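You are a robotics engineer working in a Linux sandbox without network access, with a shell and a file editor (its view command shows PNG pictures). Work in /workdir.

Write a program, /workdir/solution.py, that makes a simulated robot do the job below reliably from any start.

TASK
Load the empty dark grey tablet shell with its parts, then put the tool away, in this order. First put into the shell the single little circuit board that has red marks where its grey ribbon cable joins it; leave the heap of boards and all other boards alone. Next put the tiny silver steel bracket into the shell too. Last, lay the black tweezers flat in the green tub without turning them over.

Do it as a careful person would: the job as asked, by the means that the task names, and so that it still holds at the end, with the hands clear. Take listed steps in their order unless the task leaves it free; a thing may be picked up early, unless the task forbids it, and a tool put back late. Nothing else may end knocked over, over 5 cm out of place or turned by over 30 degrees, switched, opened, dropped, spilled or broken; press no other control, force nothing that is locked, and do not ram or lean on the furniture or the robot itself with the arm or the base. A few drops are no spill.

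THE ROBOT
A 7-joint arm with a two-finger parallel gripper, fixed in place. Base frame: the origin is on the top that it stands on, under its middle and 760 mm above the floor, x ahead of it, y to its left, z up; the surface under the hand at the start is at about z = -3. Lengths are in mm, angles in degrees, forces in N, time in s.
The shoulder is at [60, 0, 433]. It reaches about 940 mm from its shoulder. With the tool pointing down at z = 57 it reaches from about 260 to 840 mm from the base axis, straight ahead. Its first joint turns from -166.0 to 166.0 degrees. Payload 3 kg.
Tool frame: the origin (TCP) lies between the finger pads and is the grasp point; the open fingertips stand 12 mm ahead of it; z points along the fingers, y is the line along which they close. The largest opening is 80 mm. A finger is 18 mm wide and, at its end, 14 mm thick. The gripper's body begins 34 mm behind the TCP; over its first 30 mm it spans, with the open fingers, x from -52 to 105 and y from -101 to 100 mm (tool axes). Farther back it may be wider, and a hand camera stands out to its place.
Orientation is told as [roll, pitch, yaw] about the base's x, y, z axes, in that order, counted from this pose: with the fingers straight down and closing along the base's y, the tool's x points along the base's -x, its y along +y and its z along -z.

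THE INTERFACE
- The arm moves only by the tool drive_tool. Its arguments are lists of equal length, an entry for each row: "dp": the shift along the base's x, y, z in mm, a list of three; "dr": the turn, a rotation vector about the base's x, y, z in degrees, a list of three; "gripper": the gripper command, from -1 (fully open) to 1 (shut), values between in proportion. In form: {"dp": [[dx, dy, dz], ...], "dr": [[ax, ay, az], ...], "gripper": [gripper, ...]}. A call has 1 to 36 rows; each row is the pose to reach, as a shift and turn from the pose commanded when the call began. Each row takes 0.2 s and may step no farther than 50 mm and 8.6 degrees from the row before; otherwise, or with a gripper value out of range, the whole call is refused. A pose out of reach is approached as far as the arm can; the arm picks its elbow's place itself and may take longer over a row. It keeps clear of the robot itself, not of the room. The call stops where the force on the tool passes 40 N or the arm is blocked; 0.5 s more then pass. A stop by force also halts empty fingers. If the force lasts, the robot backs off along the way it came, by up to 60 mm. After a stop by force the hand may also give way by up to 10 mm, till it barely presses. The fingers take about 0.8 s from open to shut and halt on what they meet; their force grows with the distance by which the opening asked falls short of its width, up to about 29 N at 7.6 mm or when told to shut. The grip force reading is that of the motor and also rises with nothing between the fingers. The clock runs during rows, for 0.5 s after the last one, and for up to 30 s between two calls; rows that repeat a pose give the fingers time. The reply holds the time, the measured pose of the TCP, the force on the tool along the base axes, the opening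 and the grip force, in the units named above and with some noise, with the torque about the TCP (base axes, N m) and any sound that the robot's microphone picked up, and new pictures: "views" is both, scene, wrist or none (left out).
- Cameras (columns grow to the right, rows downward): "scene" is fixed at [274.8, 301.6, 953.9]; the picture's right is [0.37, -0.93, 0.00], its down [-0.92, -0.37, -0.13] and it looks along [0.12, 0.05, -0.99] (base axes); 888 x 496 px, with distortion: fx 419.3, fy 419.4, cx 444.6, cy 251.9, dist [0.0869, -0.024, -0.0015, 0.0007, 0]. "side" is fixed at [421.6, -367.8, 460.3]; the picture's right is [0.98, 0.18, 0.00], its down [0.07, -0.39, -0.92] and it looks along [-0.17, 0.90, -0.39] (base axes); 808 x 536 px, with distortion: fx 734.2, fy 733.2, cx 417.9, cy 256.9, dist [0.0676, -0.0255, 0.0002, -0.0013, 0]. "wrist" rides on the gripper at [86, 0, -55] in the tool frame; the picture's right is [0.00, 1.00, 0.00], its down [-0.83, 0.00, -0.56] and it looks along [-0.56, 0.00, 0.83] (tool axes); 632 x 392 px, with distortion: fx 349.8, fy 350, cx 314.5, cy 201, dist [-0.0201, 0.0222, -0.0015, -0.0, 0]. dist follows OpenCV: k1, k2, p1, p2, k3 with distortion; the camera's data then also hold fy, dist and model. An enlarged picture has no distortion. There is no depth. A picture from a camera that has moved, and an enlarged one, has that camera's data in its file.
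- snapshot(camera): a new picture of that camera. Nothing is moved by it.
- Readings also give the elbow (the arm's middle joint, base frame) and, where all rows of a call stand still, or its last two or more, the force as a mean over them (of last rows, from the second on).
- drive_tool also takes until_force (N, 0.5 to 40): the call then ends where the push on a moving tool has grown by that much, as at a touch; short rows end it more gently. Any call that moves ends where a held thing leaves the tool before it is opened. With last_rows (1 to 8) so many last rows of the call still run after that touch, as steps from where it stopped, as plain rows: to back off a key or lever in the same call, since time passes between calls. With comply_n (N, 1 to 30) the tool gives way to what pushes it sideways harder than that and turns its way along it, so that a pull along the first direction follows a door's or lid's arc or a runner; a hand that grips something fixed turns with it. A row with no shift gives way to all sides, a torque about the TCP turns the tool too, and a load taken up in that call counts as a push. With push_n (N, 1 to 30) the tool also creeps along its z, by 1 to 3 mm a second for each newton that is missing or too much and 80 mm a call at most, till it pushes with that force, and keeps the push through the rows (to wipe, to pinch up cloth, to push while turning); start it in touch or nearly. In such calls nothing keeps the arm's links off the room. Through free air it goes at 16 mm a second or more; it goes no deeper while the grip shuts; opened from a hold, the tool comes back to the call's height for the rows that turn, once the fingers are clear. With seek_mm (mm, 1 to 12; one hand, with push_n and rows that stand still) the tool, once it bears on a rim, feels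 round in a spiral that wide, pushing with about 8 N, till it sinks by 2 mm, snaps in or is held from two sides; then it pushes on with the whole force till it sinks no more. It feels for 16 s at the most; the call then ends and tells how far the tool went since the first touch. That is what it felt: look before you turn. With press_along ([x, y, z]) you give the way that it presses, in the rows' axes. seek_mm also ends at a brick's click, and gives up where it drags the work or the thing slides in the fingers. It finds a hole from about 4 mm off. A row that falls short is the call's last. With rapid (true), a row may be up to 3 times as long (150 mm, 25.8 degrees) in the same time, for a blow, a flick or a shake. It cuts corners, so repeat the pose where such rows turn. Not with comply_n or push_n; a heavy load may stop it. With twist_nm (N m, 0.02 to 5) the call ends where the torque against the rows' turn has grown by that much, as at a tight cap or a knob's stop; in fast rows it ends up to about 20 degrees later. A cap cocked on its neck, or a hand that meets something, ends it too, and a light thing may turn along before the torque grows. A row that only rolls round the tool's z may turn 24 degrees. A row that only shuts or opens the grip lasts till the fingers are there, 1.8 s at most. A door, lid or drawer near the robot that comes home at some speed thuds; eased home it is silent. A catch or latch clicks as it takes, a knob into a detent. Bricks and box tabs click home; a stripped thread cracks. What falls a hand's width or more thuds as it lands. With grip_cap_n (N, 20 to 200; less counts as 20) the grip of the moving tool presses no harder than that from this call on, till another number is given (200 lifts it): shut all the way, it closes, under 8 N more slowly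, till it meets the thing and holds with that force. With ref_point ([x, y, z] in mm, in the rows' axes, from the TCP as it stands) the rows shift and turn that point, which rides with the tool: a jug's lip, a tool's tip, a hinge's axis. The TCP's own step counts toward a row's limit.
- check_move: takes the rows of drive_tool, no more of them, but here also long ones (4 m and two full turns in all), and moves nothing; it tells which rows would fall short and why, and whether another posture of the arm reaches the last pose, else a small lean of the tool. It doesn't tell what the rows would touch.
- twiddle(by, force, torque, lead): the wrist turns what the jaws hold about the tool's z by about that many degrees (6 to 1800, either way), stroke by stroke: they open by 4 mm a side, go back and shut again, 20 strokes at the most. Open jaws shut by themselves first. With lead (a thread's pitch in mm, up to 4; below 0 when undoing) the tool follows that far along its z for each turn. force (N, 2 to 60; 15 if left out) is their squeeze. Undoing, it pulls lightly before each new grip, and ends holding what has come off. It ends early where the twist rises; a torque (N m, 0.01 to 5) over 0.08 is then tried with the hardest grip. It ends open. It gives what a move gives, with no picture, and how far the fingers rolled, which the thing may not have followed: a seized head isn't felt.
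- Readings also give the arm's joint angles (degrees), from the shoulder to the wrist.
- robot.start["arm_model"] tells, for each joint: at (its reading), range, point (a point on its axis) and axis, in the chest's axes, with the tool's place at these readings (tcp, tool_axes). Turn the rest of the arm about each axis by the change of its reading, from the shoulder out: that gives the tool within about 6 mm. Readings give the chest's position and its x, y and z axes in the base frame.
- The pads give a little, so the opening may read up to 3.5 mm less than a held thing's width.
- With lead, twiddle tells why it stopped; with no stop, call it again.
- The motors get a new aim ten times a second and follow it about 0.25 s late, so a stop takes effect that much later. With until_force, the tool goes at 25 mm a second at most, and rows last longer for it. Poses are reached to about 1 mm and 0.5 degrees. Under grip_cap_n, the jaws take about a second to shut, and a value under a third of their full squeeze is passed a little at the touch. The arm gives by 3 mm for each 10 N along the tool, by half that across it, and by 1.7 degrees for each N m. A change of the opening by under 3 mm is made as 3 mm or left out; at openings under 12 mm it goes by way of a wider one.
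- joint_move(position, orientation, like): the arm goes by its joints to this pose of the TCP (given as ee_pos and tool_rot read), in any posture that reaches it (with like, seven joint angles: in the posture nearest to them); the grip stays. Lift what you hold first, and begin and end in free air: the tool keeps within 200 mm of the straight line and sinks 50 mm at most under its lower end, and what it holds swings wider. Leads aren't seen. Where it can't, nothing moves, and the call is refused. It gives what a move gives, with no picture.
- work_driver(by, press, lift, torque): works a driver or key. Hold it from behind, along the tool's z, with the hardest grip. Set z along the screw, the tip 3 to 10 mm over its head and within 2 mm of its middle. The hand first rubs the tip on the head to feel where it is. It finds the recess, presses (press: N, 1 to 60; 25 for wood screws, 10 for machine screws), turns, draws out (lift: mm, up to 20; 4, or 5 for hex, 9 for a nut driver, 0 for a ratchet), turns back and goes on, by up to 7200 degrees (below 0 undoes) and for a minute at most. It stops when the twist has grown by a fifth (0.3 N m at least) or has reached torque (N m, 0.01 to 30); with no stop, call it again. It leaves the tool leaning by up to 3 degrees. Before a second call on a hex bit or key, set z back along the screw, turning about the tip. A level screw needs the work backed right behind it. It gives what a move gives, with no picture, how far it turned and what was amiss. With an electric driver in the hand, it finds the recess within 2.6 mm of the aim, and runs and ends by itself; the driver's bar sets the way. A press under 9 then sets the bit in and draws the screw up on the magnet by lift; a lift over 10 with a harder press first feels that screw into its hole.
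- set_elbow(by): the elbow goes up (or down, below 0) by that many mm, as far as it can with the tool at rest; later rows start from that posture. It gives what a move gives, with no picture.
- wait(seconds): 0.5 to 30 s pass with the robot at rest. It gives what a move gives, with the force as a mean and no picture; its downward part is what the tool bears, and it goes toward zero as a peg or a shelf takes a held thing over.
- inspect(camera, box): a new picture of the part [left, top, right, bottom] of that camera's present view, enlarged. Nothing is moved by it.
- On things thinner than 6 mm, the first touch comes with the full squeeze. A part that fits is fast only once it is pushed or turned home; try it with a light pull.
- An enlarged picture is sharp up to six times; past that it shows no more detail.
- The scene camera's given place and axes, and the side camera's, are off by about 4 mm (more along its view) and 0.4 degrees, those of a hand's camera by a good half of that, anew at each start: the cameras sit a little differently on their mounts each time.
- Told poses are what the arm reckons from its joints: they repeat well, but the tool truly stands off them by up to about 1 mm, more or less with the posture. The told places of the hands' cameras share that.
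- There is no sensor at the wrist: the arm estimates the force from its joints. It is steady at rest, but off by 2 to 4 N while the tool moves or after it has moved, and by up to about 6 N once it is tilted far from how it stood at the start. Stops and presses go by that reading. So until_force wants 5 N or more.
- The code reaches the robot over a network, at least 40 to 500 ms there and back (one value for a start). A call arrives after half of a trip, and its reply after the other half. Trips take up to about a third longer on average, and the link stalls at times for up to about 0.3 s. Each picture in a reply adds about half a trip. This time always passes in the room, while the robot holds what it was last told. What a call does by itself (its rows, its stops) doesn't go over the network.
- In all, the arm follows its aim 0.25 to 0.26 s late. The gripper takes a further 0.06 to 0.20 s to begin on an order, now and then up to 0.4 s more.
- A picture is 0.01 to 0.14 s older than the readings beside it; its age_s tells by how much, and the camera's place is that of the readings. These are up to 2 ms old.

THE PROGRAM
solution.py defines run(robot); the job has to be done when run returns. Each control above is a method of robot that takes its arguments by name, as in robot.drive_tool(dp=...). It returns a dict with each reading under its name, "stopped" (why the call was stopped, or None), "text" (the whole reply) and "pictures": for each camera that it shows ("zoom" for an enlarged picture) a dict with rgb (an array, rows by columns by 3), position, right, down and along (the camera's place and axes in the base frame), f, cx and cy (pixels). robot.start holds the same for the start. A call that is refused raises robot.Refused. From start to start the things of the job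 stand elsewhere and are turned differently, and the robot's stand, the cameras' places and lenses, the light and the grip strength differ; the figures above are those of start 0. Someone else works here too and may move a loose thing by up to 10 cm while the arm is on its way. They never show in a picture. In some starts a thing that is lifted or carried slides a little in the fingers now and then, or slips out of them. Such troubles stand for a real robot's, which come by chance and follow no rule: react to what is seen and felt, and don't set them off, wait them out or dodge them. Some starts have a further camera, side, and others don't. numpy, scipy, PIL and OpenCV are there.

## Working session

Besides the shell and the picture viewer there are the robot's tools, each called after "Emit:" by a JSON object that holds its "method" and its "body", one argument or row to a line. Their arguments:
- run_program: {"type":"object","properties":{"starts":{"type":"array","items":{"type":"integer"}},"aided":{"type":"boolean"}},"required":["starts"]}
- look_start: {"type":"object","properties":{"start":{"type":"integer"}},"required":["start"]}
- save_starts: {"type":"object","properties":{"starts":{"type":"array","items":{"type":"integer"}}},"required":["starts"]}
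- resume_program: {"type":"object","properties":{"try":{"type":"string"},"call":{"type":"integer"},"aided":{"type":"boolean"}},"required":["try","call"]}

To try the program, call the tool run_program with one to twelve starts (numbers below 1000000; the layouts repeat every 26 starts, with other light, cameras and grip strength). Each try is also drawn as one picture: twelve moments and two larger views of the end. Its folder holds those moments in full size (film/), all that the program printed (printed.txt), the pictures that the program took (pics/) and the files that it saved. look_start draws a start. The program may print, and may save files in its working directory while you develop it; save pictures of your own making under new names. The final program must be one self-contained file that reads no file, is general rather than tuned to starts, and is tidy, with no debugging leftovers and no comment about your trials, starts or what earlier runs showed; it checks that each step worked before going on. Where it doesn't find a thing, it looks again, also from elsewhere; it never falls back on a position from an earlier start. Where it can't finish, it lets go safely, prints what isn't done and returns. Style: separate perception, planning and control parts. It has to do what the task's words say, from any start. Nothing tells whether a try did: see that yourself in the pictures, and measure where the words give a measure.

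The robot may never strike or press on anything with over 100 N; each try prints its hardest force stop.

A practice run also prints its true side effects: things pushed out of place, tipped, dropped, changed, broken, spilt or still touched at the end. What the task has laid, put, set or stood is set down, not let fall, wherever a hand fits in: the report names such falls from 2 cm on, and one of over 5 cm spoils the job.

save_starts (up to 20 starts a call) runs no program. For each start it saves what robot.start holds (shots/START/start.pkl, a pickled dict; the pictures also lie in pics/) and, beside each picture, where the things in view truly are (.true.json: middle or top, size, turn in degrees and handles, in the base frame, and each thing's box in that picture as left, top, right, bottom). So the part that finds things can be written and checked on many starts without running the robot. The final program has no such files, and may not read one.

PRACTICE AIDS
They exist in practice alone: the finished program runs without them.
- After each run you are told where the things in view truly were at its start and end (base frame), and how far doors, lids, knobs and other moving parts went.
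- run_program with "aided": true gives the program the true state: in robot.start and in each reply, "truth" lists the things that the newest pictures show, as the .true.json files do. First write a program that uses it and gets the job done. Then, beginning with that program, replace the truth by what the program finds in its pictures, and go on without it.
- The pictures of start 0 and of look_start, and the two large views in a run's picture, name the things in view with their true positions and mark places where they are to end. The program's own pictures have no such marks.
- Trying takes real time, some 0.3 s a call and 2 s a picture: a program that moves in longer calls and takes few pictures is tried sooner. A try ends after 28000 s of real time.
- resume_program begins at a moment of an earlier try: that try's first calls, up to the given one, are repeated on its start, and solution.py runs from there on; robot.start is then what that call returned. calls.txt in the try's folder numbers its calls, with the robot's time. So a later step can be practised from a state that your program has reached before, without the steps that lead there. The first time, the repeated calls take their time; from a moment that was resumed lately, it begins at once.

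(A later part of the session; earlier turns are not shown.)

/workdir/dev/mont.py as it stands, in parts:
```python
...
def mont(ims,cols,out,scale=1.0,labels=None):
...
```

View /workdir/v/a.png

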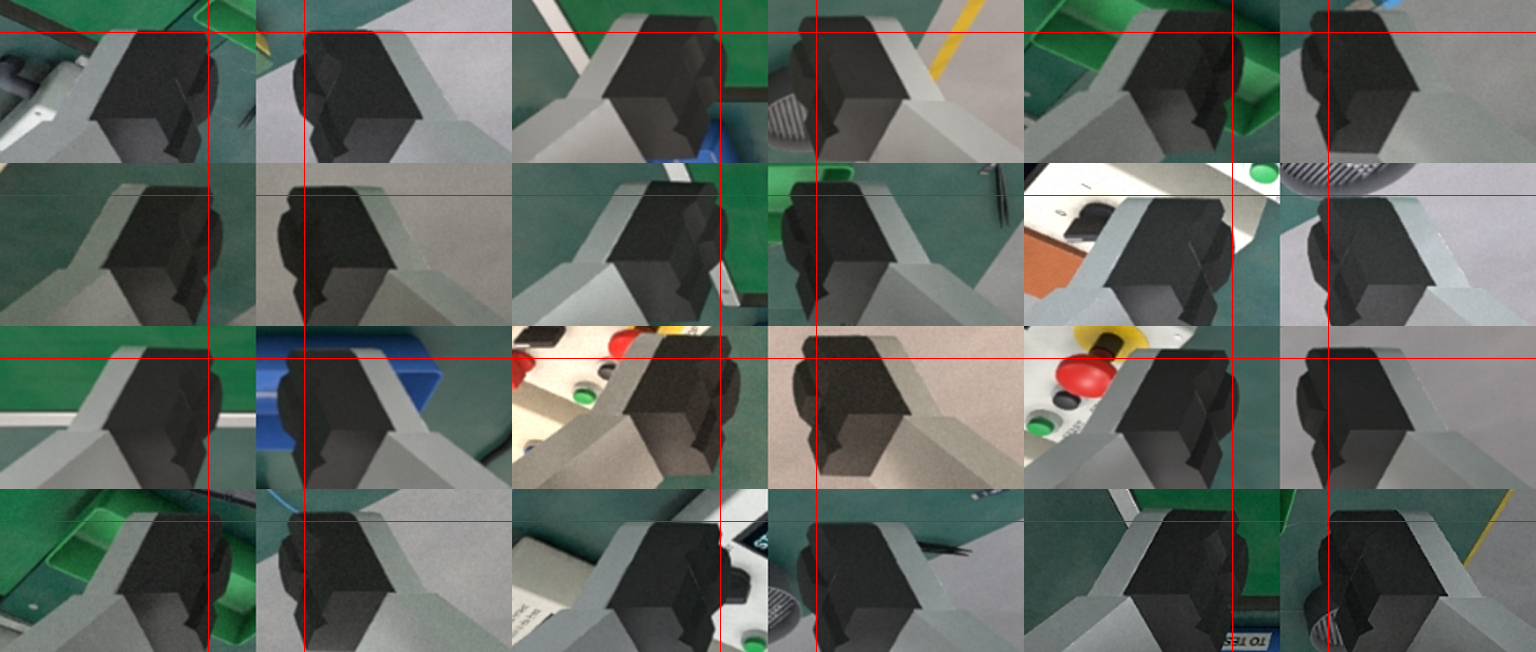

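```bash
cd /workdir && ls runs/008_start2/pics | grep png | tr '\n' ' '; cat > dev/data.py <<'E'
import pickle,glob,cv2,os,numpy as np
def load(run):
    L=pickle.load(open(run+'/log.pkl','rb'))
    fs=[f'{run}/pics/000_{l["cam"]}.png' for l in L if l['n']==0]+[f for f in sorted(glob.glob(run+'/pics/*.png')) if '/000_' not in f]
    assert len(fs)==len(L),(len(fs),len(L))
    for l,f in zip(L,fs):l['file']=f
    return L
def pic(l):
    return dict(l['pic'],rgb=cv2.imread(l['file'])[:,:,::-1].copy())
if __name__=='__main__':
    import sys
    from mont import mont
    L=load(sys.argv[1])
    if len(sys.argv)==2:print([(i,l['n'],l['tag']) for i,l in enumerate(L)])
    else:
        S=[L[int(i)] for i in sys.argv[4:]]
        mont([cv2.imread(l['file']) for l in S],int(sys.argv[2]),'v/a.png',float(sys.argv[3]),[f"{l['n']} {l['tag']}" for l in S])
E
python3 dev/data.py runs/008_start2 2 1 7 8 9 11 12 13
```

```text
000_scene.png 000_side.png 000_wrist.png 001_zoom.png 002_zoom.png 004_wrist.png 007_wrist.png 010_wrist.png 012_wrist.png 020_wrist.png 022_wrist.png 025_wrist.png 027_wrist.png 035_wrist.png 037_wrist.png 040_wrist.png 049_wrist.png 052_wrist.png 054_wrist.png 063_wrist.png 066_wrist.png 068_wrist.png 077_wrist.png 080_wrist.png 082_wrist.png 091_wrist.png 093_wrist.png 095_wrist.png 104_wrist.png 105_scene.png 
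```

View /workdir/v/a.png

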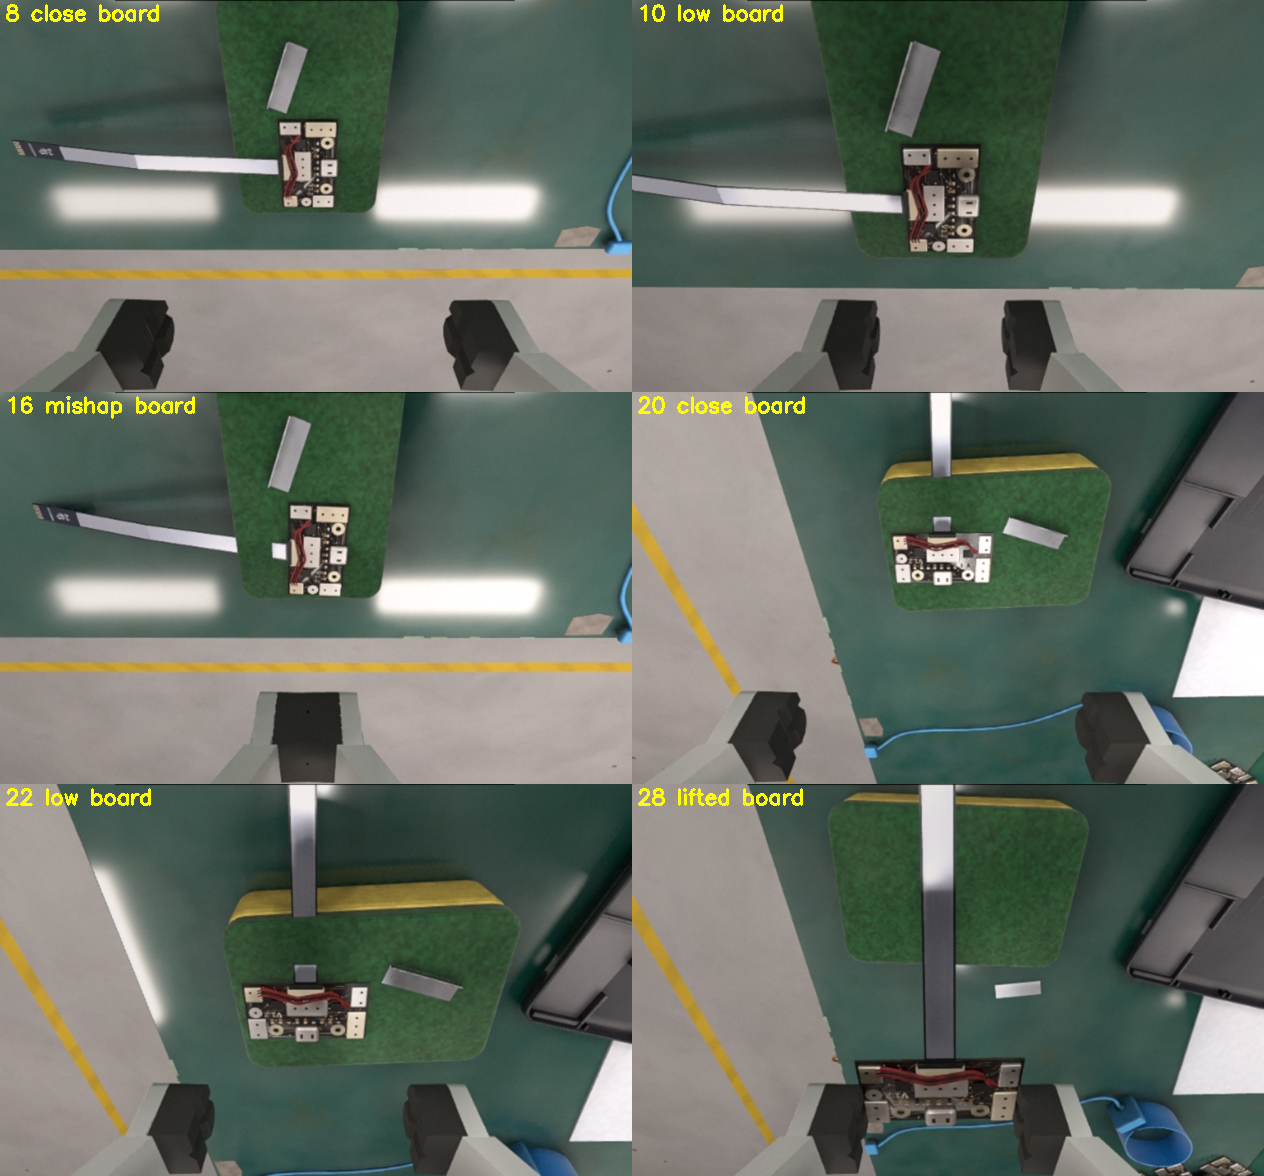

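Emit:
{"method": "run_program", "body": {
  "starts": [50,46,51,32,43,49,45,42,39,35],
  "aided": true
}}

```text
start 50: the program ran to its end; ended at 102 s after 72 calls; force stops 0; side effects: none; picture: runs/009_start50/film.png
truly, at the start (base frame, mm): returned board middle [270.0, 720.0, 34.0], turned 0.0 degrees; tablet shell middle [276.0, 498.0, 5.0], turned 11.0 degrees; steel bracket middle [270.0, 665.0, 34.0], turned 180.0 degrees; tweezers middle [425.0, 760.0, 4.0], turned 135.0 degrees; green pass tub inside top [430.0, 500.0, 2.0], turned 180.0 degrees; ribbon cable middle [726.0, 177.0, 3.0], turned to -0.6 degrees (shut 0.0, open 120.0); ribbon cable middle [726.0, 223.0, 3.0], turned to -0.6 degrees (shut 0.0, open 120.0)
truly, at the end (base frame, mm): returned board middle [261.0, 538.0, 5.0], turned -59.0 degrees; tablet shell middle [276.0, 499.0, 5.0], turned 11.0 degrees; steel bracket middle [260.0, 468.0, 5.0], turned 121.0 degrees; tweezers middle [424.0, 759.0, 4.0], turned 143.0 degrees; green pass tub inside top [430.0, 500.0, 2.0], turned 180.0 degrees; emergency stop middle [715.0, 469.0, 86.0], slid to 0.0 (shut 0.0, open 6.0); green pass tub middle [430.0, 500.0, 18.0], turned 180.0 degrees; screw shaker middle [635.0, 710.0, 15.0], turned -160.0 degrees; ribbon cable middle [318.0, 442.0, 6.0], turned to -4.5 degrees (shut 0.0, open 120.0); tweezer leg middle [427.0, 760.0, 4.0], turned to -0.0 degrees (shut 0.0, open 3.0); ribbon cable middle [284.0, 499.0, 4.0], turned to 0.6 degrees (shut 0.0, open 120.0); sponge middle [270.0, 697.0, 16.0]; foam sheet middle [218.0, 429.0, 0.0], its own corners [[314.0, 581.0, 1.0], [127.0, 561.0, 1.0], [121.0, 276.0, -2.0], [308.0, 297.0, -2.0]], 100% lying open
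truly, parts that move: ribbon cable turns from 0 (shut) to 120 (open) degrees: -0.6 at the start, -0.6 to -0.6 on the way, -0.6 at the end; ribbon cable turns from 0 (shut) to 120 (open) degrees: -0.6 at the start, -0.6 to -0.6 on the way, -0.6 at the end; ribbon cable turns from 0 (shut) to 120 (open) degrees: 4.4 at the start, 4.4 to 4.4 on the way, 4.4 at the end; ribbon cable turns from 0 (shut) to 120 (open) degrees: 8.2 at the start, 8.2 to 8.8 on the way, 8.8 at the end; tweezer leg turns from 0 (shut) to 3 (open) degrees: -0 at the start, -0 to -0 on the way, -0 at the end; emergency stop slides from 0 (shut) to 6 (open) mm: 0 at the start, 0 to 0 on the way, 0 at the end; ribbon cable turns from 0 (shut) to 120 (open) degrees: -8.6 at the start, -8.6 to -8.6 on the way, -8.6 at the end; ribbon cable turns from 0 (shut) to 120 (open) degrees: 4.1 at the start, 4.1 to 4.1 on the way, 4.1 at the end

start 46: the program ran to its end; ended at 119 s after 71 calls; force stops 0; side effects: none; picture: runs/009_start46/film.png
truly, at the start (base frame, mm): returned board middle [700.0, 318.0, 34.0], turned -45.0 degrees; tablet shell middle [457.0, 145.0, 6.0], turned 137.0 degrees; steel bracket middle [661.0, 279.0, 34.0], turned 135.0 degrees; tweezers middle [877.0, 195.0, 4.0], turned -100.0 degrees; green pass tub inside top [658.0, 49.0, 2.0], turned 135.0 degrees; strap snap middle [506.0, 339.0, 11.0], turned -1.0 degrees; wrist strap middle [469.0, 339.0, 11.0], its own corners [[501.0, 341.0, 1.0], [501.0, 337.0, 1.0], [501.0, 337.0, 22.0], [501.0, 341.0, 22.0]], 17% lying open; foam sheet middle [457.0, 149.0, 0.0], its own corners [[633.0, 189.0, 1.0], [486.0, 307.0, 1.0], [281.0, 110.0, -2.0], [428.0, -8.0, -2.0]], 100% lying open;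 charging board middle [368.0, 384.0, 17.0], turned 88.0 degrees; charging board middle [352.0, 328.0, 1.0], turned 97.0 degrees; charging board middle [374.0, 364.0, 2.0], turned 80.0 degrees; charging board middle [344.0, 372.0, 19.0], turned 81.0 degrees; charging board middle [333.0, 341.0, 13.0], turned 83.0 degrees; charging board middle [363.0, 375.0, 9.0], turned 84.0 degrees; earth cord middle [562.0, 417.0, 2.0]; charging board middle [346.0, 351.0, 5.0], turned 87.0 degrees
truly, at the end (base frame, mm): returned board middle [486.0, 176.0, 5.0], turned -113.0 degrees; tablet shell middle [457.0, 145.0, 5.0], turned 136.0 degrees; steel bracket middle [427.0, 144.0, 5.0], turned 78.0 degrees; tweezers middle [660.0, 49.0, 6.0], turned -135.0 degrees; green pass tub inside top [658.0, 49.0, 2.0], turned 135.0 degrees; green pass tub middle [658.0, 49.0, 18.0], turned 135.0 degrees; tweezer leg middle [659.0, 52.0, 6.0], turned to -0.0 degrees (shut 0.0, open 3.0); ribbon cable middle [468.0, 133.0, 4.0], turned to 0.6 degrees (shut 0.0, open 120.0); ribbon cable middle [443.0, 73.0, 5.0], turned to -2.8 degrees (shut 0.0, open 120.0); foam sheet middle [457.0, 149.0, 0.0], its own corners [[633.0, 189.0, 1.0], [486.0, 307.0, 1.0], [281.0, 110.0, -2.0], [428.0, -8.0, -2.0]], 100% lying open; emergency stop middle [837.0, -174.0, 86.0], slid to 0.0 (shut 0.0, open 6.0); sponge middle [685.0, 303.0, 16.0]; tiny screw middle [948.0, 91.0, 17.0], turned 176.0 degrees; screw shaker middle [951.0, 53.0, 15.0], turned 155.0 degrees; tiny screw middle [953.0, 89.0, 17.0], turned -84.0 degrees; tiny screw middle [954.0, 81.0, 17.0], turned 33.0 degrees
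truly, parts that move: ribbon cable turns from 0 (shut) to 120 (open) degrees: 8.2 at the start, 8.2 to 8.9 on the way, 8.9 at the end; ribbon cable turns from 0 (shut) to 120 (open) degrees: 4.4 at the start, 4.4 to 4.6 on the way, 4.6 at the end; tweezer leg turns from 0 (shut) to 3 (open) degrees: -0 at the start, -0 to -0 on the way, -0 at the end; ribbon cable turns from 0 (shut) to 120 (open) degrees: -8.6 at the start, -8.6 to -8.6 on the way, -8.6 at the end; ribbon cable turns from 0 (shut) to 120 (open) degrees: 9.2 at the start, 9.2 to 9.2 on the way, 9.2 at the end; ribbon cable turns from 0 (shut) to 120 (open) degrees: 18 at the start, 18 to 18 on the way, 18 at the end; ribbon cable turns from 0 (shut) to 120 (open) degrees: 6.5 at the start, 6.5 to 6.5 on the way, 6.5 at the end; ribbon cable turns from 0 (shut) to 120 (open) degrees: 22 at the start, 22 to 22 on the way, 22 at the end

start 51: the program ran to its end; ended at 151 s after 84 calls; force stops 0; side effects: none; picture: runs/009_start51/film.png
truly, at the start (base frame, mm): returned board middle [-20.0, -780.0, 34.0], turned 90.0 degrees; tablet shell middle [203.0, -820.0, 5.0], turned -103.0 degrees; steel bracket middle [35.0, -780.0, 34.0], turned -90.0 degrees; tweezers middle [79.0, -708.0, 4.0], turned -97.0 degrees; green pass tub inside top [200.0, -620.0, 2.0], turned -90.0 degrees; emergency stop middle [231.0, -335.0, 86.0], slid to 0.0 (shut 0.0, open 6.0); belt stop button middle [225.0, -253.0, 62.0], slid to -0.0 (shut 0.0, open 4.0); belt speed dial middle [289.0, -265.0, 65.0], turned to 0.0 degrees (shut 0.0, open 90.0); belt start button middle [225.0, -203.0, 62.0], slid to -0.0 (shut 0.0, open 4.0); green pass tub middle [200.0, -620.0, 18.0], turned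 -90.0 degrees; belt mains switch middle [289.0, -203.0, 65.0], turned to 90.0 degrees (shut 0.0, open 90.0); screw shaker middle [-10.0, -415.0, 15.0], turned -70.0 degrees; tweezer leg middle [76.0, -706.0, 4.0], turned to -0.0 degrees (shut 0.0, open 3.0); ribbon cable middle [477.0, -324.0, 3.0], turned to -0.6 degrees (shut 0.0, open 120.0); ribbon cable middle [-20.0, -669.0, 21.0], turned to 8.2 degrees (shut 0.0, open 120.0); ribbon cable middle [477.0, -258.0, 3.0], turned to 0.6 degrees (shut 0.0, open 120.0)
truly, at the end (base frame, mm): returned board middle [174.0, -794.0, 5.0], turned -42.0 degrees; tablet shell middle [204.0, -821.0, 5.0], turned -102.0 degrees; steel bracket middle [238.0, -793.0, 5.0], turned -16.0 degrees; tweezers middle [200.0, -619.0, 6.0], turned 0.0 degrees; green pass tub inside top [200.0, -620.0, 2.0], turned -90.0 degrees; green pass tub middle [200.0, -620.0, 18.0], turned -90.0 degrees; tweezer leg middle [198.0, -622.0, 6.0], turned to -0.0 degrees (shut 0.0, open 3.0); ribbon cable middle [208.0, -825.0, 4.0], turned to 0.6 degrees (shut 0.0, open 120.0); sponge middle [2.0, -789.0, 16.0]; foam sheet middle [271.0, -833.0, 0.0], its own corners [[118.0, -736.0, 1.0], [139.0, -923.0, 1.0], [424.0, -929.0, -2.0], [403.0, -742.0, -2.0]], 100% lying open; emergency stop middle [231.0, -335.0, 86.0], slid to 0.0 (shut 0.0, open 6.0); ribbon cable middle [257.0, -869.0, 5.0], turned to -2.6 degrees (shut 0.0, open 120.0); screw shaker middle [-10.0, -415.0, 15.0], turned -70.0 degrees; strap snap middle [102.0, -931.0, 11.0], turned 134.0 degrees; wrist strap middle [128.0, -959.0, 11.0], its own corners [[104.0, -936.0, 1.0], [107.0, -934.0, 1.0], [107.0, -934.0, 22.0], [104.0, -937.0, 22.0]], 17% lying open; belt stop button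 middle [225.0, -253.0, 62.0], slid to -0.0 (shut 0.0, open 4.0)
truly, parts that move: emergency stop slides from 0 (shut) to 6 (open) mm: 0 at the start, 0 to 0 on the way, 0 at the end; belt stop button slides from 0 (shut) to 4 (open) mm: -0 at the start, -0 to -0 on the way, -0 at the end; belt speed dial turns from 0 (shut) to 90 (open) degrees: 0 at the start, 0 to 0 on the way, 0 at the end; belt start button slides from 0 (shut) to 4 (open) mm: -0 at the start, -0 to -0 on the way, -0 at the end; belt mains switch turns from 0 (shut) to 90 (open) degrees: 90 at the start, 90 to 90 on the way, 90 at the end; tweezer leg turns from 0 (shut) to 3 (open) degrees: -0 at the start, -0 to 2.8 on the way, -0 at the end; ribbon cable turns from 0 (shut) to 120 (open) degrees: -0.6 at the start, -0.6 to -0.6 on the way, -0.6 at the end; ribbon cable turns from 0 (shut) to 120 (open) degrees: 8.2 at the start, 8.2 to 8.9 on the way, 8.9 at the end

start 32: the program ran to its end; ended at 162 s after 88 calls; force stops 0; side effects: reel board was dropped, not set down; returned board was let fall 6 cm into its place; picture: runs/009_start32/film.png
truly, at the start (base frame, mm): returned board middle [346.0, 601.0, 34.0], turned -45.0 degrees; tablet shell middle [185.0, 435.0, 5.0], turned 142.0 degrees; steel bracket middle [315.0, 604.0, 34.0], turned 27.0 degrees; tweezers middle [424.0, 523.0, 4.0], turned 152.0 degrees; green pass tub inside top [304.0, 332.0, 2.0], turned 135.0 degrees; emergency stop middle [484.0, 109.0, 86.0], slid to 0.0 (shut 0.0, open 6.0); green pass tub middle [304.0, 332.0, 18.0], turned 135.0 degrees; screw shaker middle [598.0, 336.0, 15.0], turned 155.0 degrees; ribbon cable middle [425.0, 523.0, 21.0], turned to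 8.2 degrees (shut 0.0, open 120.0); tweezer leg middle [426.0, 525.0, 4.0], turned to -0.0 degrees (shut 0.0, open 3.0); ribbon cable middle [379.0, 569.0, 31.0], turned to 4.4 degrees (shut 0.0, open 120.0); belt stop button middle [546.0, 55.0, 62.0], slid to -0.0 (shut 0.0, open 4.0); belt speed dial middle [492.0, 18.0, 65.0], turned to 0.0 degrees (shut 0.0, open 90.0); sponge middle [332.0, 587.0, 16.0]; belt start button middle [581.0, 20.0, 62.0], slid to -0.0 (shut 0.0, open 4.0); belt mains switch middle [536.0, -25.0, 65.0], turned to 90.0 degrees (shut 0.0, open 90.0)
truly, at the end (base frame, mm): returned board middle [234.0, 440.0, 5.0], turned -120.0 degrees; tablet shell middle [189.0, 435.0, 5.0], turned 142.0 degrees; steel bracket middle [173.0, 439.0, 5.0], turned 81.0 degrees; tweezers middle [303.0, 333.0, 6.0], turned 45.0 degrees; green pass tub inside top [304.0, 332.0, 2.0], turned 135.0 degrees; green pass tub middle [304.0, 332.0, 18.0], turned 135.0 degrees; tweezer leg middle [304.0, 330.0, 6.0], turned to -0.0 degrees (shut 0.0, open 3.0); ribbon cable middle [177.0, 344.0, 5.0], turned to -3.3 degrees (shut 0.0, open 120.0); ribbon cable middle [210.0, 401.0, 4.0], turned to 0.5 degrees (shut 0.0, open 120.0); foam sheet middle [103.0, 432.0, 0.0], its own corners [[280.0, 472.0, 1.0], [133.0, 590.0, 1.0], [-73.0, 393.0, -2.0], [74.0, 275.0, -2.0]], 100% lying open; emergency stop middle [484.0, 109.0, 86.0], slid to 0.0 (shut 0.0, open 6.0); sponge middle [326.0, 583.0, 16.0]; screw shaker middle [598.0, 336.0, 15.0], turned 155.0 degrees; strap snap middle [153.0, 622.0, 11.0], turned -1.0 degrees; belt speed dial middle [492.0, 18.0, 65.0], turned to 0.0 degrees (shut 0.0, open 90.0); belt stop button middle [546.0, 55.0, 62.0],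 slid to -0.0 (shut 0.0, open 4.0)
truly, parts that move: emergency stop slides from 0 (shut) to 6 (open) mm: 0 at the start, 0 to 0 on the way, 0 at the end; ribbon cable turns from 0 (shut) to 120 (open) degrees: 8.2 at the start, 8.2 to 8.6 on the way, 8.6 at the end; tweezer leg turns from 0 (shut) to 3 (open) degrees: -0 at the start, -0 to 2.8 on the way, -0 at the end; ribbon cable turns from 0 (shut) to 120 (open) degrees: 4.4 at the start, 4.4 to 4.4 on the way, 4.4 at the end; belt stop button slides from 0 (shut) to 4 (open) mm: -0 at the start, -0 to -0 on the way, -0 at the end; belt speed dial turns from 0 (shut) to 90 (open) degrees: 0 at the start, 0 to 0 on the way, 0 at the end; belt start button slides from 0 (shut) to 4 (open) mm: -0 at the start, -0 to -0 on the way, -0 at the end; belt mains switch turns from 0 (shut) to 90 (open) degrees: 90 at the start, 90 to 90 on the way, 90 at the end

start 43: the program ran to its end; ended at 117 s after 71 calls; force stops 0; side effects: none; picture: runs/009_start43/film.png
truly, at the start (base frame, mm): returned board middle [346.0, 601.0, 34.0], turned -45.0 degrees; tablet shell middle [104.0, 428.0, 6.0], turned 137.0 degrees; steel bracket middle [342.0, 558.0, 34.0], turned 40.0 degrees; tweezers middle [481.0, 498.0, 4.0], turned -44.0 degrees; green pass tub inside top [304.0, 332.0, 2.0], turned 135.0 degrees; emergency stop middle [484.0, 109.0, 86.0], slid to 0.0 (shut 0.0, open 6.0); belt stop button middle [546.0, 55.0, 62.0], slid to -0.0 (shut 0.0, open 4.0); belt speed dial middle [492.0, 18.0, 65.0], turned to 0.0 degrees (shut 0.0, open 90.0); belt start button middle [581.0, 20.0, 62.0], slid to -0.0 (shut 0.0, open 4.0); belt mains switch middle [536.0, -25.0, 65.0],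 turned to 90.0 degrees (shut 0.0, open 90.0); screw shaker middle [598.0, 336.0, 15.0], turned 155.0 degrees; green pass tub middle [304.0, 332.0, 18.0], turned 135.0 degrees; ribbon cable middle [318.0, -73.0, 3.0], turned to -0.6 degrees (shut 0.0, open 120.0); test button middle [684.0, -72.0, 57.0], slid to -0.0 (shut 0.0, open 4.0); tester power switch middle [641.0, -115.0, 60.0], turned to 0.0 degrees (shut 0.0, open 90.0); ribbon cable middle [364.0, -120.0, 3.0], turned to 0.6 degrees (shut 0.0, open 120.0)
truly, at the end (base frame, mm): returned board middle [76.0, 398.0, 5.0], turned 27.0 degrees; tablet shell middle [104.0, 429.0, 5.0], turned 136.0 degrees; steel bracket middle [107.0, 464.0, 5.0], turned 57.0 degrees; tweezers middle [307.0, 332.0, 6.0], turned -135.0 degrees; green pass tub inside top [304.0, 332.0, 2.0], turned 135.0 degrees; green pass tub middle [304.0, 332.0, 18.0], turned 135.0 degrees; tweezer leg middle [306.0, 335.0, 6.0], turned to -0.0 degrees (shut 0.0, open 3.0); ribbon cable middle [176.0, 448.0, 5.0], turned to -3.7 degrees (shut 0.0, open 120.0); ribbon cable middle [117.0, 418.0, 4.0], turned to 0.6 degrees (shut 0.0, open 120.0); foam sheet middle [103.0, 432.0, 0.0], its own corners [[280.0, 472.0, 1.0], [133.0, 590.0, 1.0], [-73.0, 393.0, -2.0], [74.0, 275.0, -2.0]], 100% lying open; emergency stop middle [484.0, 109.0, 86.0], slid to 0.0 (shut 0.0, open 6.0); sponge middle [330.0, 585.0, 16.0]; tiny screw middle [594.0, 374.0, 17.0], turned 176.0 degrees; screw shaker middle [598.0, 336.0, 15.0], turned 155.0 degrees; tiny screw middle [599.0, 372.0, 17.0], turned -84.0 degrees; tiny screw middle [600.0, 364.0, 17.0], turned 33.0 degrees
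truly, parts that move: emergency stop slides from 0 (shut) to 6 (open) mm: 0 at the start, 0 to 0 on the way, 0 at the end; belt stop button slides from 0 (shut) to 4 (open) mm: -0 at the start, -0 to -0 on the way, -0 at the end; belt speed dial turns from 0 (shut) to 90 (open) degrees: 0 at the start, 0 to 0 on the way, 0 at the end; belt start button slides from 0 (shut) to 4 (open) mm: -0 at the start, -0 to -0 on the way, -0 at the end; belt mains switch turns from 0 (shut) to 90 (open) degrees: 90 at the start, 90 to 90 on the way, 90 at the end; ribbon cable turns from 0 (shut) to 120 (open) degrees: -0.6 at the start, -0.6 to -0.6 on the way, -0.6 at the end; test button slides from 0 (shut) to 4 (open) mm: -0 at the start, -0 to -0 on the way, -0 at the end; tester power switch turns from 0 (shut) to 90 (open) degrees: 0 at the start, 0 to 0 on the way, 0 at the end

start 49: the program ran to its end; ended at 152 s after 71 calls; force stops 0; side effects: none; picture: runs/009_start49/film.png
truly, at the start (base frame, mm): returned board middle [-20.0, -730.0, 34.0], turned 90.0 degrees; tablet shell middle [209.0, -796.0, 5.0], turned 77.0 degrees; steel bracket middle [35.0, -730.0, 34.0], turned -90.0 degrees; tweezers middle [42.0, -676.0, 4.0], turned 179.0 degrees; green pass tub inside top [200.0, -570.0, 2.0], turned -90.0 degrees; emergency stop middle [231.0, -285.0, 86.0], slid to 0.0 (shut 0.0, open 6.0); belt speed dial middle [289.0, -215.0, 65.0], turned to 0.0 degrees (shut 0.0, open 90.0); belt stop button middle [225.0, -203.0, 62.0], slid to -0.0 (shut 0.0, open 4.0); belt mains switch middle [289.0, -153.0, 65.0], turned to 90.0 degrees (shut 0.0, open 90.0); belt start button middle [225.0, -153.0, 62.0], slid to -0.0 (shut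 0.0, open 4.0); ribbon cable middle [477.0, -274.0, 3.0], turned to -0.6 degrees (shut 0.0, open 120.0); ribbon cable middle [477.0, -208.0, 3.0], turned to 0.6 degrees (shut 0.0, open 120.0); blue test tub middle [500.0, -225.0, 18.0], turned 0.0 degrees; charging board middle [477.0, -162.0, 4.0], turned -90.0 degrees; ribbon cable middle [523.0, -274.0, 3.0], turned to -0.6 degrees (shut 0.0, open 120.0); ribbon cable middle [523.0, -208.0, 3.0], turned to 0.6 degrees (shut 0.0, open 120.0)
truly, at the end (base frame, mm): returned board middle [187.0, -769.0, 5.0], turned -43.0 degrees; tablet shell middle [210.0, -796.0, 5.0], turned 77.0 degrees; steel bracket middle [251.0, -770.0, 5.0], turned -3.0 degrees; tweezers middle [201.0, -572.0, 6.0], turned 180.0 degrees; green pass tub inside top [200.0, -570.0, 2.0], turned -90.0 degrees; green pass tub middle [200.0, -570.0, 18.0], turned -90.0 degrees; tweezer leg middle [202.0, -569.0, 6.0], turned to -0.0 degrees (shut 0.0, open 3.0); sponge middle [4.0, -730.0, 16.0]; ribbon cable middle [221.0, -801.0, 4.0], turned to 0.6 degrees (shut 0.0, open 120.0); foam sheet middle [271.0, -782.0, 0.0], its own corners [[118.0, -686.0, 1.0], [139.0, -873.0, 1.0], [424.0, -879.0, -2.0], [403.0, -692.0, -2.0]], 100% lying open; emergency stop middle [231.0, -285.0, 86.0], slid to 0.0 (shut 0.0, open 6.0); screw shaker middle [-10.0, -365.0, 15.0], turned -70.0 degrees; ribbon cable middle [269.0, -845.0, 6.0], turned to -4.0 degrees (shut 0.0, open 120.0); strap snap middle [102.0, -881.0, 11.0], turned 134.0 degrees; wrist strap middle [128.0, -909.0, 11.0], its own corners [[104.0, -886.0, 1.0], [107.0, -884.0, 1.0], [107.0, -884.0, 22.0], [104.0, -887.0, 22.0]], 17% lying open; belt stop button middle [225.0, -203.0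, 62.0], slid to -0.0 (shut 0.0, open 4.0)
truly, parts that move: emergency stop slides from 0 (shut) to 6 (open) mm: 0 at the start, 0 to 0 on the way, 0 at the end; belt speed dial turns from 0 (shut) to 90 (open) degrees: 0 at the start, 0 to 0 on the way, 0 at the end; belt stop button slides from 0 (shut) to 4 (open) mm: -0 at the start, -0 to -0 on the way, -0 at the end; belt mains switch turns from 0 (shut) to 90 (open) degrees: 90 at the start, 90 to 90 on the way, 90 at the end; belt start button slides from 0 (shut) to 4 (open) mm: -0 at the start, -0 to -0 on the way, -0 at the end; ribbon cable turns from 0 (shut) to 120 (open) degrees: -0.6 at the start, -0.6 to -0.6 on the way, -0.6 at the end; ribbon cable turns from 0 (shut) to 120 (open) degrees: 0.6 at the start, 0.6 to 0.6 on the way, 0.6 at the end; ribbon cable turns from 0 (shut) to 120 (open) degrees: -0.6 at the start, -0.6 to -0.6 on the way, -0.6 at the end

start 45: the program ran to its end; ended at 122 s after 71 calls; force stops 0; side effects: none; picture: runs/009_start45/film.png
truly, at the start (base frame, mm): returned board middle [720.0, 31.0, 34.0], turned -90.0 degrees; tablet shell middle [426.0, 79.0, 6.0], turned 92.0 degrees; steel bracket middle [678.0, 18.0, 34.0], turned -134.0 degrees; tweezers middle [790.0, 70.0, 4.0], turned 91.0 degrees; green pass tub inside top [500.0, -130.0, 2.0], turned 90.0 degrees; green pass tub middle [500.0, -130.0, 18.0], turned 90.0 degrees; foam sheet middle [429.0, 83.0, 0.0], its own corners [[582.0, -14.0, 1.0], [561.0, 174.0, 1.0], [276.0, 179.0, -2.0], [297.0, -8.0, -2.0]], 100% lying open; ribbon cable middle [720.0, -15.0, 31.0], turned to 4.4 degrees (shut 0.0, open 120.0); sponge middle [700.0, 30.0, 16.0]; ribbon cable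 middle [720.0, -80.0, 21.0], turned to 8.2 degrees (shut 0.0, open 120.0); strap snap middle [597.0, 182.0, 11.0], turned -46.0 degrees; wrist strap middle [571.0, 209.0, 11.0], its own corners [[595.0, 187.0, 1.0], [593.0, 184.0, 1.0], [592.0, 184.0, 22.0], [595.0, 187.0, 22.0]], 17% lying open; emergency stop middle [469.0, -415.0, 86.0], slid to 0.0 (shut 0.0, open 6.0)
truly, at the end (base frame, mm): returned board middle [397.0, 99.0, 5.0], turned -28.0 degrees; tablet shell middle [427.0, 79.0, 5.0], turned 92.0 degrees; steel bracket middle [413.0, 43.0, 5.0], turned -178.0 degrees; tweezers middle [499.0, -129.0, 6.0], turned 0.0 degrees; green pass tub inside top [500.0, -130.0, 2.0], turned 90.0 degrees; green pass tub middle [500.0, -130.0, 18.0], turned 90.0 degrees; tweezer leg middle [498.0, -132.0, 6.0], turned to -0.0 degrees (shut 0.0, open 3.0); ribbon cable middle [496.0, 46.0, 5.0], turned to -4.0 degrees (shut 0.0, open 120.0); ribbon cable middle [438.0, 77.0, 4.0], turned to 0.6 degrees (shut 0.0, open 120.0); foam sheet middle [429.0, 83.0, 0.0], its own corners [[582.0, -14.0, 1.0], [561.0, 173.0, 1.0], [276.0, 179.0, -2.0], [297.0, -8.0, -2.0]], 100% lying open; emergency stop middle [469.0, -415.0, 86.0], slid to 0.0 (shut 0.0, open 6.0); sponge middle [698.0, 28.0, 16.0]; screw shaker middle [710.0, -335.0, 15.0], turned 110.0 degrees; strap snap middle [597.0, 182.0, 11.0], turned -46.0 degrees; belt speed dial middle [411.0, -485.0, 65.0], turned to 0.0 degrees (shut 0.0, open 90.0); belt stop button middle [475.0, -497.0, 62.0], slid to -0.0 (shut 0.0, open 4.0)
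truly, parts that move: ribbon cable turns from 0 (shut) to 120 (open) degrees: 4.4 at the start, 4.4 to 4.4 on the way, 4.4 at the end; ribbon cable turns from 0 (shut) to 120 (open) degrees: 8.2 at the start, 8.2 to 8.6 on the way, 8.6 at the end; emergency stop slides from 0 (shut) to 6 (open) mm: 0 at the start, 0 to 0 on the way, 0 at the end; tweezer leg turns from 0 (shut) to 3 (open) degrees: -0 at the start, -0 to 2.8 on the way, -0 at the end; ribbon cable turns from 0 (shut) to 120 (open) degrees: -8.6 at the start, -8.6 to -8.6 on the way, -8.6 at the end; ribbon cable turns from 0 (shut) to 120 (open) degrees: -0.2 at the start, -0.2 to -0.2 on the way, -0.2 at the end; ribbon cable turns from 0 (shut) to 120 (open) degrees: 5.3 at the start, 5.3 to 5.3 on the way, 5.3 at the end; ribbon cable turns from 0 (shut) to 120 (open) degrees: 8.7 at the start, 8.7 to 8.7 on the way, 8.7 at the end

start 42: the program ran to its end; ended at 149 s after 86 calls; force stops 0; side effects: none; picture: runs/009_start42/film.png
truly, at the start (base frame, mm): returned board middle [488.0, 531.0, 34.0], turned -45.0 degrees; tablet shell middle [245.0, 357.0, 6.0], turned 137.0 degrees; steel bracket middle [484.0, 553.0, 34.0], turned 41.0 degrees; tweezers middle [588.0, 363.0, 4.0], turned 100.0 degrees; green pass tub inside top [445.0, 262.0, 2.0], turned 135.0 degrees; foam sheet middle [245.0, 362.0, 0.0], its own corners [[421.0, 401.0, 1.0], [274.0, 519.0, 1.0], [68.0, 322.0, -2.0], [216.0, 204.0, -2.0]], 100% lying open; wrist strap middle [257.0, 552.0, 11.0], its own corners [[289.0, 553.0, 1.0], [289.0, 549.0, 1.0], [289.0, 549.0, 22.0], [289.0, 553.0, 22.0]], 17% lying open; strap snap middle [294.0, 551.0, 11.0], turned -1.0 degrees; charging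 board middle [140.0, 540.0, 1.0], turned 97.0 degrees; charging board middle [121.0, 553.0, 13.0], turned 83.0 degrees; charging board middle [162.0, 576.0, 2.0], turned 80.0 degrees; green pass tub middle [445.0, 262.0, 18.0], turned 135.0 degrees; charging board middle [155.0, 596.0, 17.0], turned 88.0 degrees; charging board middle [134.0, 563.0, 5.0], turned 87.0 degrees; sponge middle [474.0, 516.0, 16.0]; charging board middle [132.0, 584.0, 19.0], turned 81.0 degrees
truly, at the end (base frame, mm): returned board middle [216.0, 326.0, 5.0], turned 27.0 degrees; tablet shell middle [245.0, 358.0, 5.0], turned 137.0 degrees; steel bracket middle [243.0, 388.0, 3.0], turned -123.0 degrees; tweezers middle [445.0, 263.0, 6.0], turned 45.0 degrees; green pass tub inside top [445.0, 262.0, 2.0], turned 135.0 degrees; green pass tub middle [445.0, 262.0, 18.0], turned 135.0 degrees; tweezer leg middle [446.0, 260.0, 6.0], turned to -0.0 degrees (shut 0.0, open 3.0); ribbon cable middle [316.0, 377.0, 5.0], turned to -3.6 degrees (shut 0.0, open 120.0); ribbon cable middle [258.0, 347.0, 4.0], turned to 0.6 degrees (shut 0.0, open 120.0); foam sheet middle [245.0, 362.0, 0.0], its own corners [[421.0, 401.0, 1.0], [274.0, 519.0, 1.0], [68.0, 322.0, -2.0], [215.0, 204.0, -2.0]], 100% lying open; emergency stop middle [625.0, 38.0, 86.0], slid to 0.0 (shut 0.0, open 6.0); sponge middle [470.0, 514.0, 16.0]; tiny screw middle [736.0, 303.0, 17.0], turned 176.0 degrees; screw shaker middle [739.0, 265.0, 15.0], turned 155.0 degrees; tiny screw middle [741.0, 301.0, 17.0], turned -84.0 degrees; tiny screw middle [742.0, 294.0, 17.0], turned 33.0 degrees
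truly, parts that move: tweezer leg turns from 0 (shut) to 3 (open) degrees: -0 at the start, -0 to 2.8 on the way, -0 at the end; ribbon cable turns from 0 (shut) to 120 (open) degrees: 8.2 at the start, 8.2 to 9.3 on the way, 9.3 at the end; ribbon cable turns from 0 (shut) to 120 (open) degrees: 4.4 at the start, 4.4 to 4.4 on the way, 4.4 at the end; emergency stop slides from 0 (shut) to 6 (open) mm: 0 at the start, 0 to 0 on the way, 0 at the end; ribbon cable turns from 0 (shut) to 120 (open) degrees: -8.6 at the start, -8.6 to -8.6 on the way, -8.6 at the end; ribbon cable turns from 0 (shut) to 120 (open) degrees: 4.2 at the start, 3.8 to 4.2 on the way, 3.8 at the end; ribbon cable turns from 0 (shut) to 120 (open) degrees: 8.7 at the start, 8.7 to 8.7 on the way, 8.7 at the end; ribbon cable turns from 0 (shut) to 120 (open) degrees: 17.1 at the start, 17.1 to 17.1 on the way, 17.1 at the end

start 39: the program ran to its end; ended at 142 s after 86 calls; force stops 0; side effects: reel board was dropped, not set down; returned board was let fall 9 cm into its place; picture: runs/009_start39/film.png
truly, at the start (base frame, mm): returned board middle [170.0, 720.0, 34.0], turned 0.0 degrees; tablet shell middle [121.0, 426.0, 6.0], turned -178.0 degrees; steel bracket middle [170.0, 665.0, 34.0], turned 180.0 degrees; tweezers middle [426.0, 543.0, 4.0], turned 104.0 degrees; green pass tub inside top [330.0, 500.0, 2.0], turned 180.0 degrees; charging board middle [-132.0, 524.0, 20.0], turned 113.0 degrees; charging board middle [-120.0, 506.0, 19.0], turned 126.0 degrees; charging board middle [-111.0, 531.0, 17.0], turned 133.0 degrees; ribbon cable middle [-134.0, 513.0, 13.0], turned to 6.0 degrees (shut 0.0, open 120.0); ribbon cable middle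 [-146.0, 544.0, 14.0], turned to -9.4 degrees (shut 0.0, open 120.0); ribbon cable middle [-148.0, 526.0, 14.0], turned to -0.2 degrees (shut 0.0, open 120.0); charging board middle [-125.0, 486.0, 15.0], turned 120.0 degrees; charging board middle [-128.0, 526.0, 12.0], turned 133.0 degrees; ribbon cable middle [-150.0, 566.0, 14.0], turned to -2.5 degrees (shut 0.0, open 120.0); ribbon cable middle [-143.0, 565.0, 12.0], turned to -3.5 degrees (shut 0.0, open 120.0); charging board middle [-116.0, 499.0, 11.0], turned 122.0 degrees
truly, at the end (base frame, mm): returned board middle [120.0, 470.0, 5.0], turned -68.0 degrees; tablet shell middle [121.0, 427.0, 5.0], turned -178.0 degrees; steel bracket middle [100.0, 412.0, 5.0], turned 132.0 degrees; tweezers middle [329.0, 500.0, 6.0], turned 90.0 degrees; green pass tub inside top [330.0, 500.0, 2.0], turned 180.0 degrees; green pass tub middle [330.0, 500.0, 18.0], turned 180.0 degrees; tweezer leg middle [332.0, 498.0, 6.0], turned to -0.0 degrees (shut 0.0, open 3.0); ribbon cable middle [137.0, 428.0, 4.0], turned to 0.6 degrees (shut 0.0, open 120.0); ribbon cable middle [161.0, 366.0, 5.0], turned to -2.7 degrees (shut 0.0, open 120.0); foam sheet middle [118.0, 429.0, 0.0], its own corners [[214.0, 582.0, 1.0], [27.0, 561.0, 1.0], [21.0, 276.0, -2.0], [208.0, 297.0, -2.0]], 100% lying open; emergency stop middle [615.0, 469.0, 86.0], slid to 0.0 (shut 0.0, open 6.0); sponge middle [170.0, 699.0, 16.0]; tiny screw middle [506.0, 734.0, 17.0], turned -139.0 degrees; screw shaker middle [535.0, 710.0, 15.0], turned -160.0 degrees; tiny screw middle [511.0, 736.0, 17.0], turned -39.0 degrees; tiny screw middle [517.0, 732.0, 17.0], turned 78.0 degrees
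truly, parts that move: ribbon cable turns from 0 (shut) to 120 (open) degrees: 6 at the start, 6 to 6 on the way, 6 at the end; ribbon cable turns from 0 (shut) to 120 (open) degrees: -9.4 at the start, -9.4 to -9.4 on the way, -9.4 at the end; ribbon cable turns from 0 (shut) to 120 (open) degrees: -0.2 at the start, -0.2 to -0.2 on the way, -0.2 at the end; ribbon cable turns from 0 (shut) to 120 (open) degrees: -2.5 at the start, -2.5 to -2.5 on the way, -2.5 at the end; ribbon cable turns from 0 (shut) to 120 (open) degrees: -3.5 at the start, -3.5 to -3.5 on the way, -3.5 at the end; tweezer leg turns from 0 (shut) to 3 (open) degrees: -0 at the start, -0 to 2.8 on the way, -0 at the end; emergency stop slides from 0 (shut) to 6 (open) mm: 0 at the start, 0 to 0 on the way, 0 at the end; ribbon cable turns from 0 (shut) to 120 (open) degrees: 8.2 at the start, 8.2 to 9.1 on the way, 9.1 at the end

start 35: the program ran to its end; ended at 131 s after 71 calls; force stops 0; side effects: none; picture: runs/009_start35/film.png
truly, at the start (base frame, mm): returned board middle [270.0, 720.0, 34.0], turned 0.0 degrees; tablet shell middle [273.0, 498.0, 5.0], turned 17.0 degrees; steel bracket middle [270.0, 665.0, 34.0], turned 180.0 degrees; tweezers middle [464.0, 695.0, 4.0], turned 112.0 degrees; green pass tub inside top [430.0, 500.0, 2.0], turned -180.0 degrees; green pass tub middle [430.0, 500.0, 18.0], turned -180.0 degrees; foam sheet middle [217.0, 429.0, 0.0], its own corners [[314.0, 582.0, 1.0], [127.0, 561.0, 1.0], [121.0, 276.0, -2.0], [308.0, 297.0, -2.0]], 100% lying open; emergency stop middle [715.0, 469.0, 86.0], slid to 0.0 (shut 0.0, open 6.0); ribbon cable middle [726.0, 223.0, 3.0], turned to -0.6 degrees (shut 0.0, open 120.0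); belt speed dial middle [785.0, 411.0, 65.0], turned to 0.0 degrees (shut 0.0, open 90.0); ribbon cable middle [726.0, 177.0, 3.0], turned to -0.6 degrees (shut 0.0, open 120.0); tweezer leg middle [467.0, 695.0, 4.0], turned to -0.0 degrees (shut 0.0, open 3.0); belt stop button middle [797.0, 475.0, 62.0], slid to -0.0 (shut 0.0, open 4.0); ribbon cable middle [381.0, 720.0, 21.0], turned to 8.2 degrees (shut 0.0, open 120.0); blue test tub middle [775.0, 200.0, 18.0], turned -90.0 degrees; ribbon cable middle [316.0, 720.0, 31.0], turned to 4.4 degrees (shut 0.0, open 120.0)
truly, at the end (base frame, mm): returned board middle [255.0, 537.0, 5.0], turned -53.0 degrees; tablet shell middle [274.0, 499.0, 5.0], turned 17.0 degrees; steel bracket middle [261.0, 466.0, 5.0], turned 127.0 degrees; tweezers middle [429.0, 500.0, 6.0], turned 90.0 degrees; green pass tub inside top [430.0, 500.0, 2.0], turned 180.0 degrees; green pass tub middle [430.0, 500.0, 18.0], turned 180.0 degrees; tweezer leg middle [432.0, 498.0, 6.0], turned to -0.0 degrees (shut 0.0, open 3.0); ribbon cable middle [322.0, 448.0, 6.0], turned to -4.5 degrees (shut 0.0, open 120.0); ribbon cable middle [282.0, 500.0, 4.0], turned to 0.6 degrees (shut 0.0, open 120.0); foam sheet middle [217.0, 429.0, 0.0], its own corners [[314.0, 582.0, 1.0], [127.0, 561.0, 1.0], [121.0, 276.0, -2.0], [308.0, 297.0, -2.0]], 100% lying open; emergency stop middle [715.0, 469.0, 86.0], slid to 0.0 (shut 0.0, open 6.0); sponge middle [270.0, 696.0, 16.0]; screw shaker middle [635.0, 710.0, 15.0], turned -160.0 degrees; strap snap middle [119.0, 598.0, 11.0], turned 44.0 degrees; belt speed dial middle [785.0, 411.0, 65.0], turned to 0.0 degrees (shut 0.0, open 90.0); belt stop button middle [797.0, 475.0, 62.0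], slid to -0.0 (shut 0.0, open 4.0)
truly, parts that move: emergency stop slides from 0 (shut) to 6 (open) mm: 0 at the start, 0 to 0 on the way, 0 at the end; ribbon cable turns from 0 (shut) to 120 (open) degrees: -0.6 at the start, -0.6 to -0.6 on the way, -0.6 at the end; belt speed dial turns from 0 (shut) to 90 (open) degrees: 0 at the start, 0 to 0 on the way, 0 at the end; ribbon cable turns from 0 (shut) to 120 (open) degrees: -0.6 at the start, -0.6 to -0.6 on the way, -0.6 at the end; tweezer leg turns from 0 (shut) to 3 (open) degrees: -0 at the start, -0 to 2.8 on the way, -0 at the end; belt stop button slides from 0 (shut) to 4 (open) mm: -0 at the start, -0 to -0 on the way, -0 at the end; ribbon cable turns from 0 (shut) to 120 (open) degrees: 8.2 at the start, 8.2 to 8.7 on the way, 8.7 at the end; ribbon cable turns from 0 (shut) to 120 (open) degrees: 4.4 at the start, 3.5 to 4.4 on the way, 3.5 at the end
```

```bash
cd /workdir; for s in 32 39 51 42 50; do echo "== $s"; grep -E -B2 -A2 "MOVED|MISHAP" runs/009_start$s/printed.txt | sed 's/np.float64//g; s/q4,7 [-0-9. ]*//; s/the commanded.*//' | cut -c1-165 | head -30; done; for s in 32 39 51 42 46 43 49 45 35; do echo -n "$s: "; grep -E "^(board|bracket|tweezers|RESULT)" runs/009_start$s/printed.txt | awk '{if($1=="RESULT")printf("=%s/%s | ",$(NF-2),$NF);else printf("%s ",$NF)}'; echo; done
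```

```text
== 32
board [346. 601.] yaw -45 z 103.0 tilt 1
17 carry 26.4 [292.9, 553.8, 114.5] [0.0, 0.0, 116.6] Fz -0.2 w 23.7 0.2 stopped in row 5: the held thing left the tool; 
MISHAP stopped in row 5: the held thing left the tool; 
19 mishap board 28.7 [322.1, 495.1, 219.7] [-0.1, 0.0, 116.6] Fz -0.4 w 80.1 0.1 
board [303. 571.] yaw -56 z 32.0 tilt 0
== 39
board [170. 720.] yaw -1 z 104.0 tilt 0
17 carry 30.3 [123.7, 418.9, 114.5] [0.1, 0.1, 112.2] Fz 0.1 w 6.4 0.0 stopped in row 16: the held thing left the tool; 
MISHAP stopped in row 16: the held thing left the tool; 
19 mishap board 32.7 [149.3, 358.6, 219.8] [0.0, -0.1, 112.2] Fz -0.3 w 80.0 0.1 
board [123. 421.] yaw -69 z 3.0 tilt 0
== 51
36 lift 69.2 [36.5, -778.8, 93.5] [-4.2, 12.1, 1.9] Fz -1.4 w 0.0 27.1 
bracket [  36. -793.] yaw -92 z 32.0 tilt 0
MISHAP empty
39 mishap bracket 71.8 [-28.8, -780.6, 221.1] [0.2, -0.1, 2.3] Fz -0.1 w 79.6 0.1 
bracket [  36. -793.] yaw -92 z 32.0 tilt 0
== 42
bracket [480. 550.] yaw 42 z 82.0 tilt 3
38 carry 67.6 [243.0, 361.0, 95.9] [-0.4, 0.0, 137.1] Fz 0.3 w 0.0 12.2 stopped in row 17: the held thing left the tool; 
MISHAP stopped in row 17: the held thing left the tool; 
40 mishap bracket 70.1 [290.6, 316.8, 219.8] [-0.2, -0.2, 137.1] Fz 0.6 w 80.0 0.2 
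bracket [237. 377.] yaw -104 z 1.0 tilt 162
== 50
58 lift 93.2 [454.3, 728.0, 95.2] [-11.8, -28.1, 122.9] Fz 0.6 w 0.0 26.1 
tweezers [424. 759.] yaw -37 z 0.0 tilt 1
MISHAP empty
61 mishap tweezers 95.9 [485.2, 667.0, 218.5] [-1.8, -0.9, 122.7] Fz 1.1 w 79.9 0.0 
tweezers [424. 759.] yaw -37 z 0.0 tilt 1
tweezers [424. 759.] yaw -37 z 0.0 tilt 1
MISHAP NO GRASP
64 mishap tweezers 98.0 [521.1, 611.4, 220.1] [-0.3, -0.2, 122.7] Fz 1.3 w 79.9 0.1 
tweezers [424. 759.] yaw -37 z 0.0 tilt 1
tweezers [424. 759.] yaw -37 z 0.0 tilt 1
MISHAP NO GRASP
67 mishap tweezers 99.8 [555.1, 557.3, 220.2] [0.2, 0.0, 122.9] Fz 1.6 w 79.9 0.1 
tweezers [424. 759.] yaw -37 z 0.0 tilt 1
tweezers [424. 759.] yaw -37 z 0.0 tilt 1
MISHAP NO GRASP
70 mishap tweezers 101.9 [591.8, 501.8, 220.5] [-0.3, 0.0, 122.8] Fz 0.9 w 79.9 0.0 
tweezers [424. 759.] yaw -37 z 0.0 tilt 1
32: 0 1 0 0 0 1 0 =0/49.7 | 1 1 3 3 =0/1.3 | 1 1 1 1 =1/1.4 | 
39: 0 0 0 0 0 1 0 =0/2.1 | 0 1 1 1 =0/0.9 | 1 1 1 1 =1/1.0 | 
51: 0 1 12 20 =0/1.4 | 0 0 0 0 4 10 22 =0/0.9 | 1 1 0 0 =1/1.0 | 
42: 0 1 1 2 =0/0.5 | 0 3 162 162 162 161 162 =162/1.0 | 1 1 1 1 =1/1.0 | 
46: 0 0 0 0 =0/0.5 | 0 0 0 0 =0/0.6 | 1 11 24 4 =1/2.0 | 
43: 0 1 2 1 =0/0.5 | 6 8 8 8 =0/0.3 | 1 1 1 1 =1/3.0 | 
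49: 0 1 6 2 =0/0.9 | 0 1 9 15 =0/0.2 | 1 35 32 30 =1/2.2 | 
45: 0 1 0 1 =0/0.3 | 0 0 0 1 =0/0.6 | 1 1 2 1 =1/1.4 | 
35: 0 1 2 1 =0/0.1 | 0 1 1 2 =0/1.1 | 1 18 20 18 =1/1.0 | 
```

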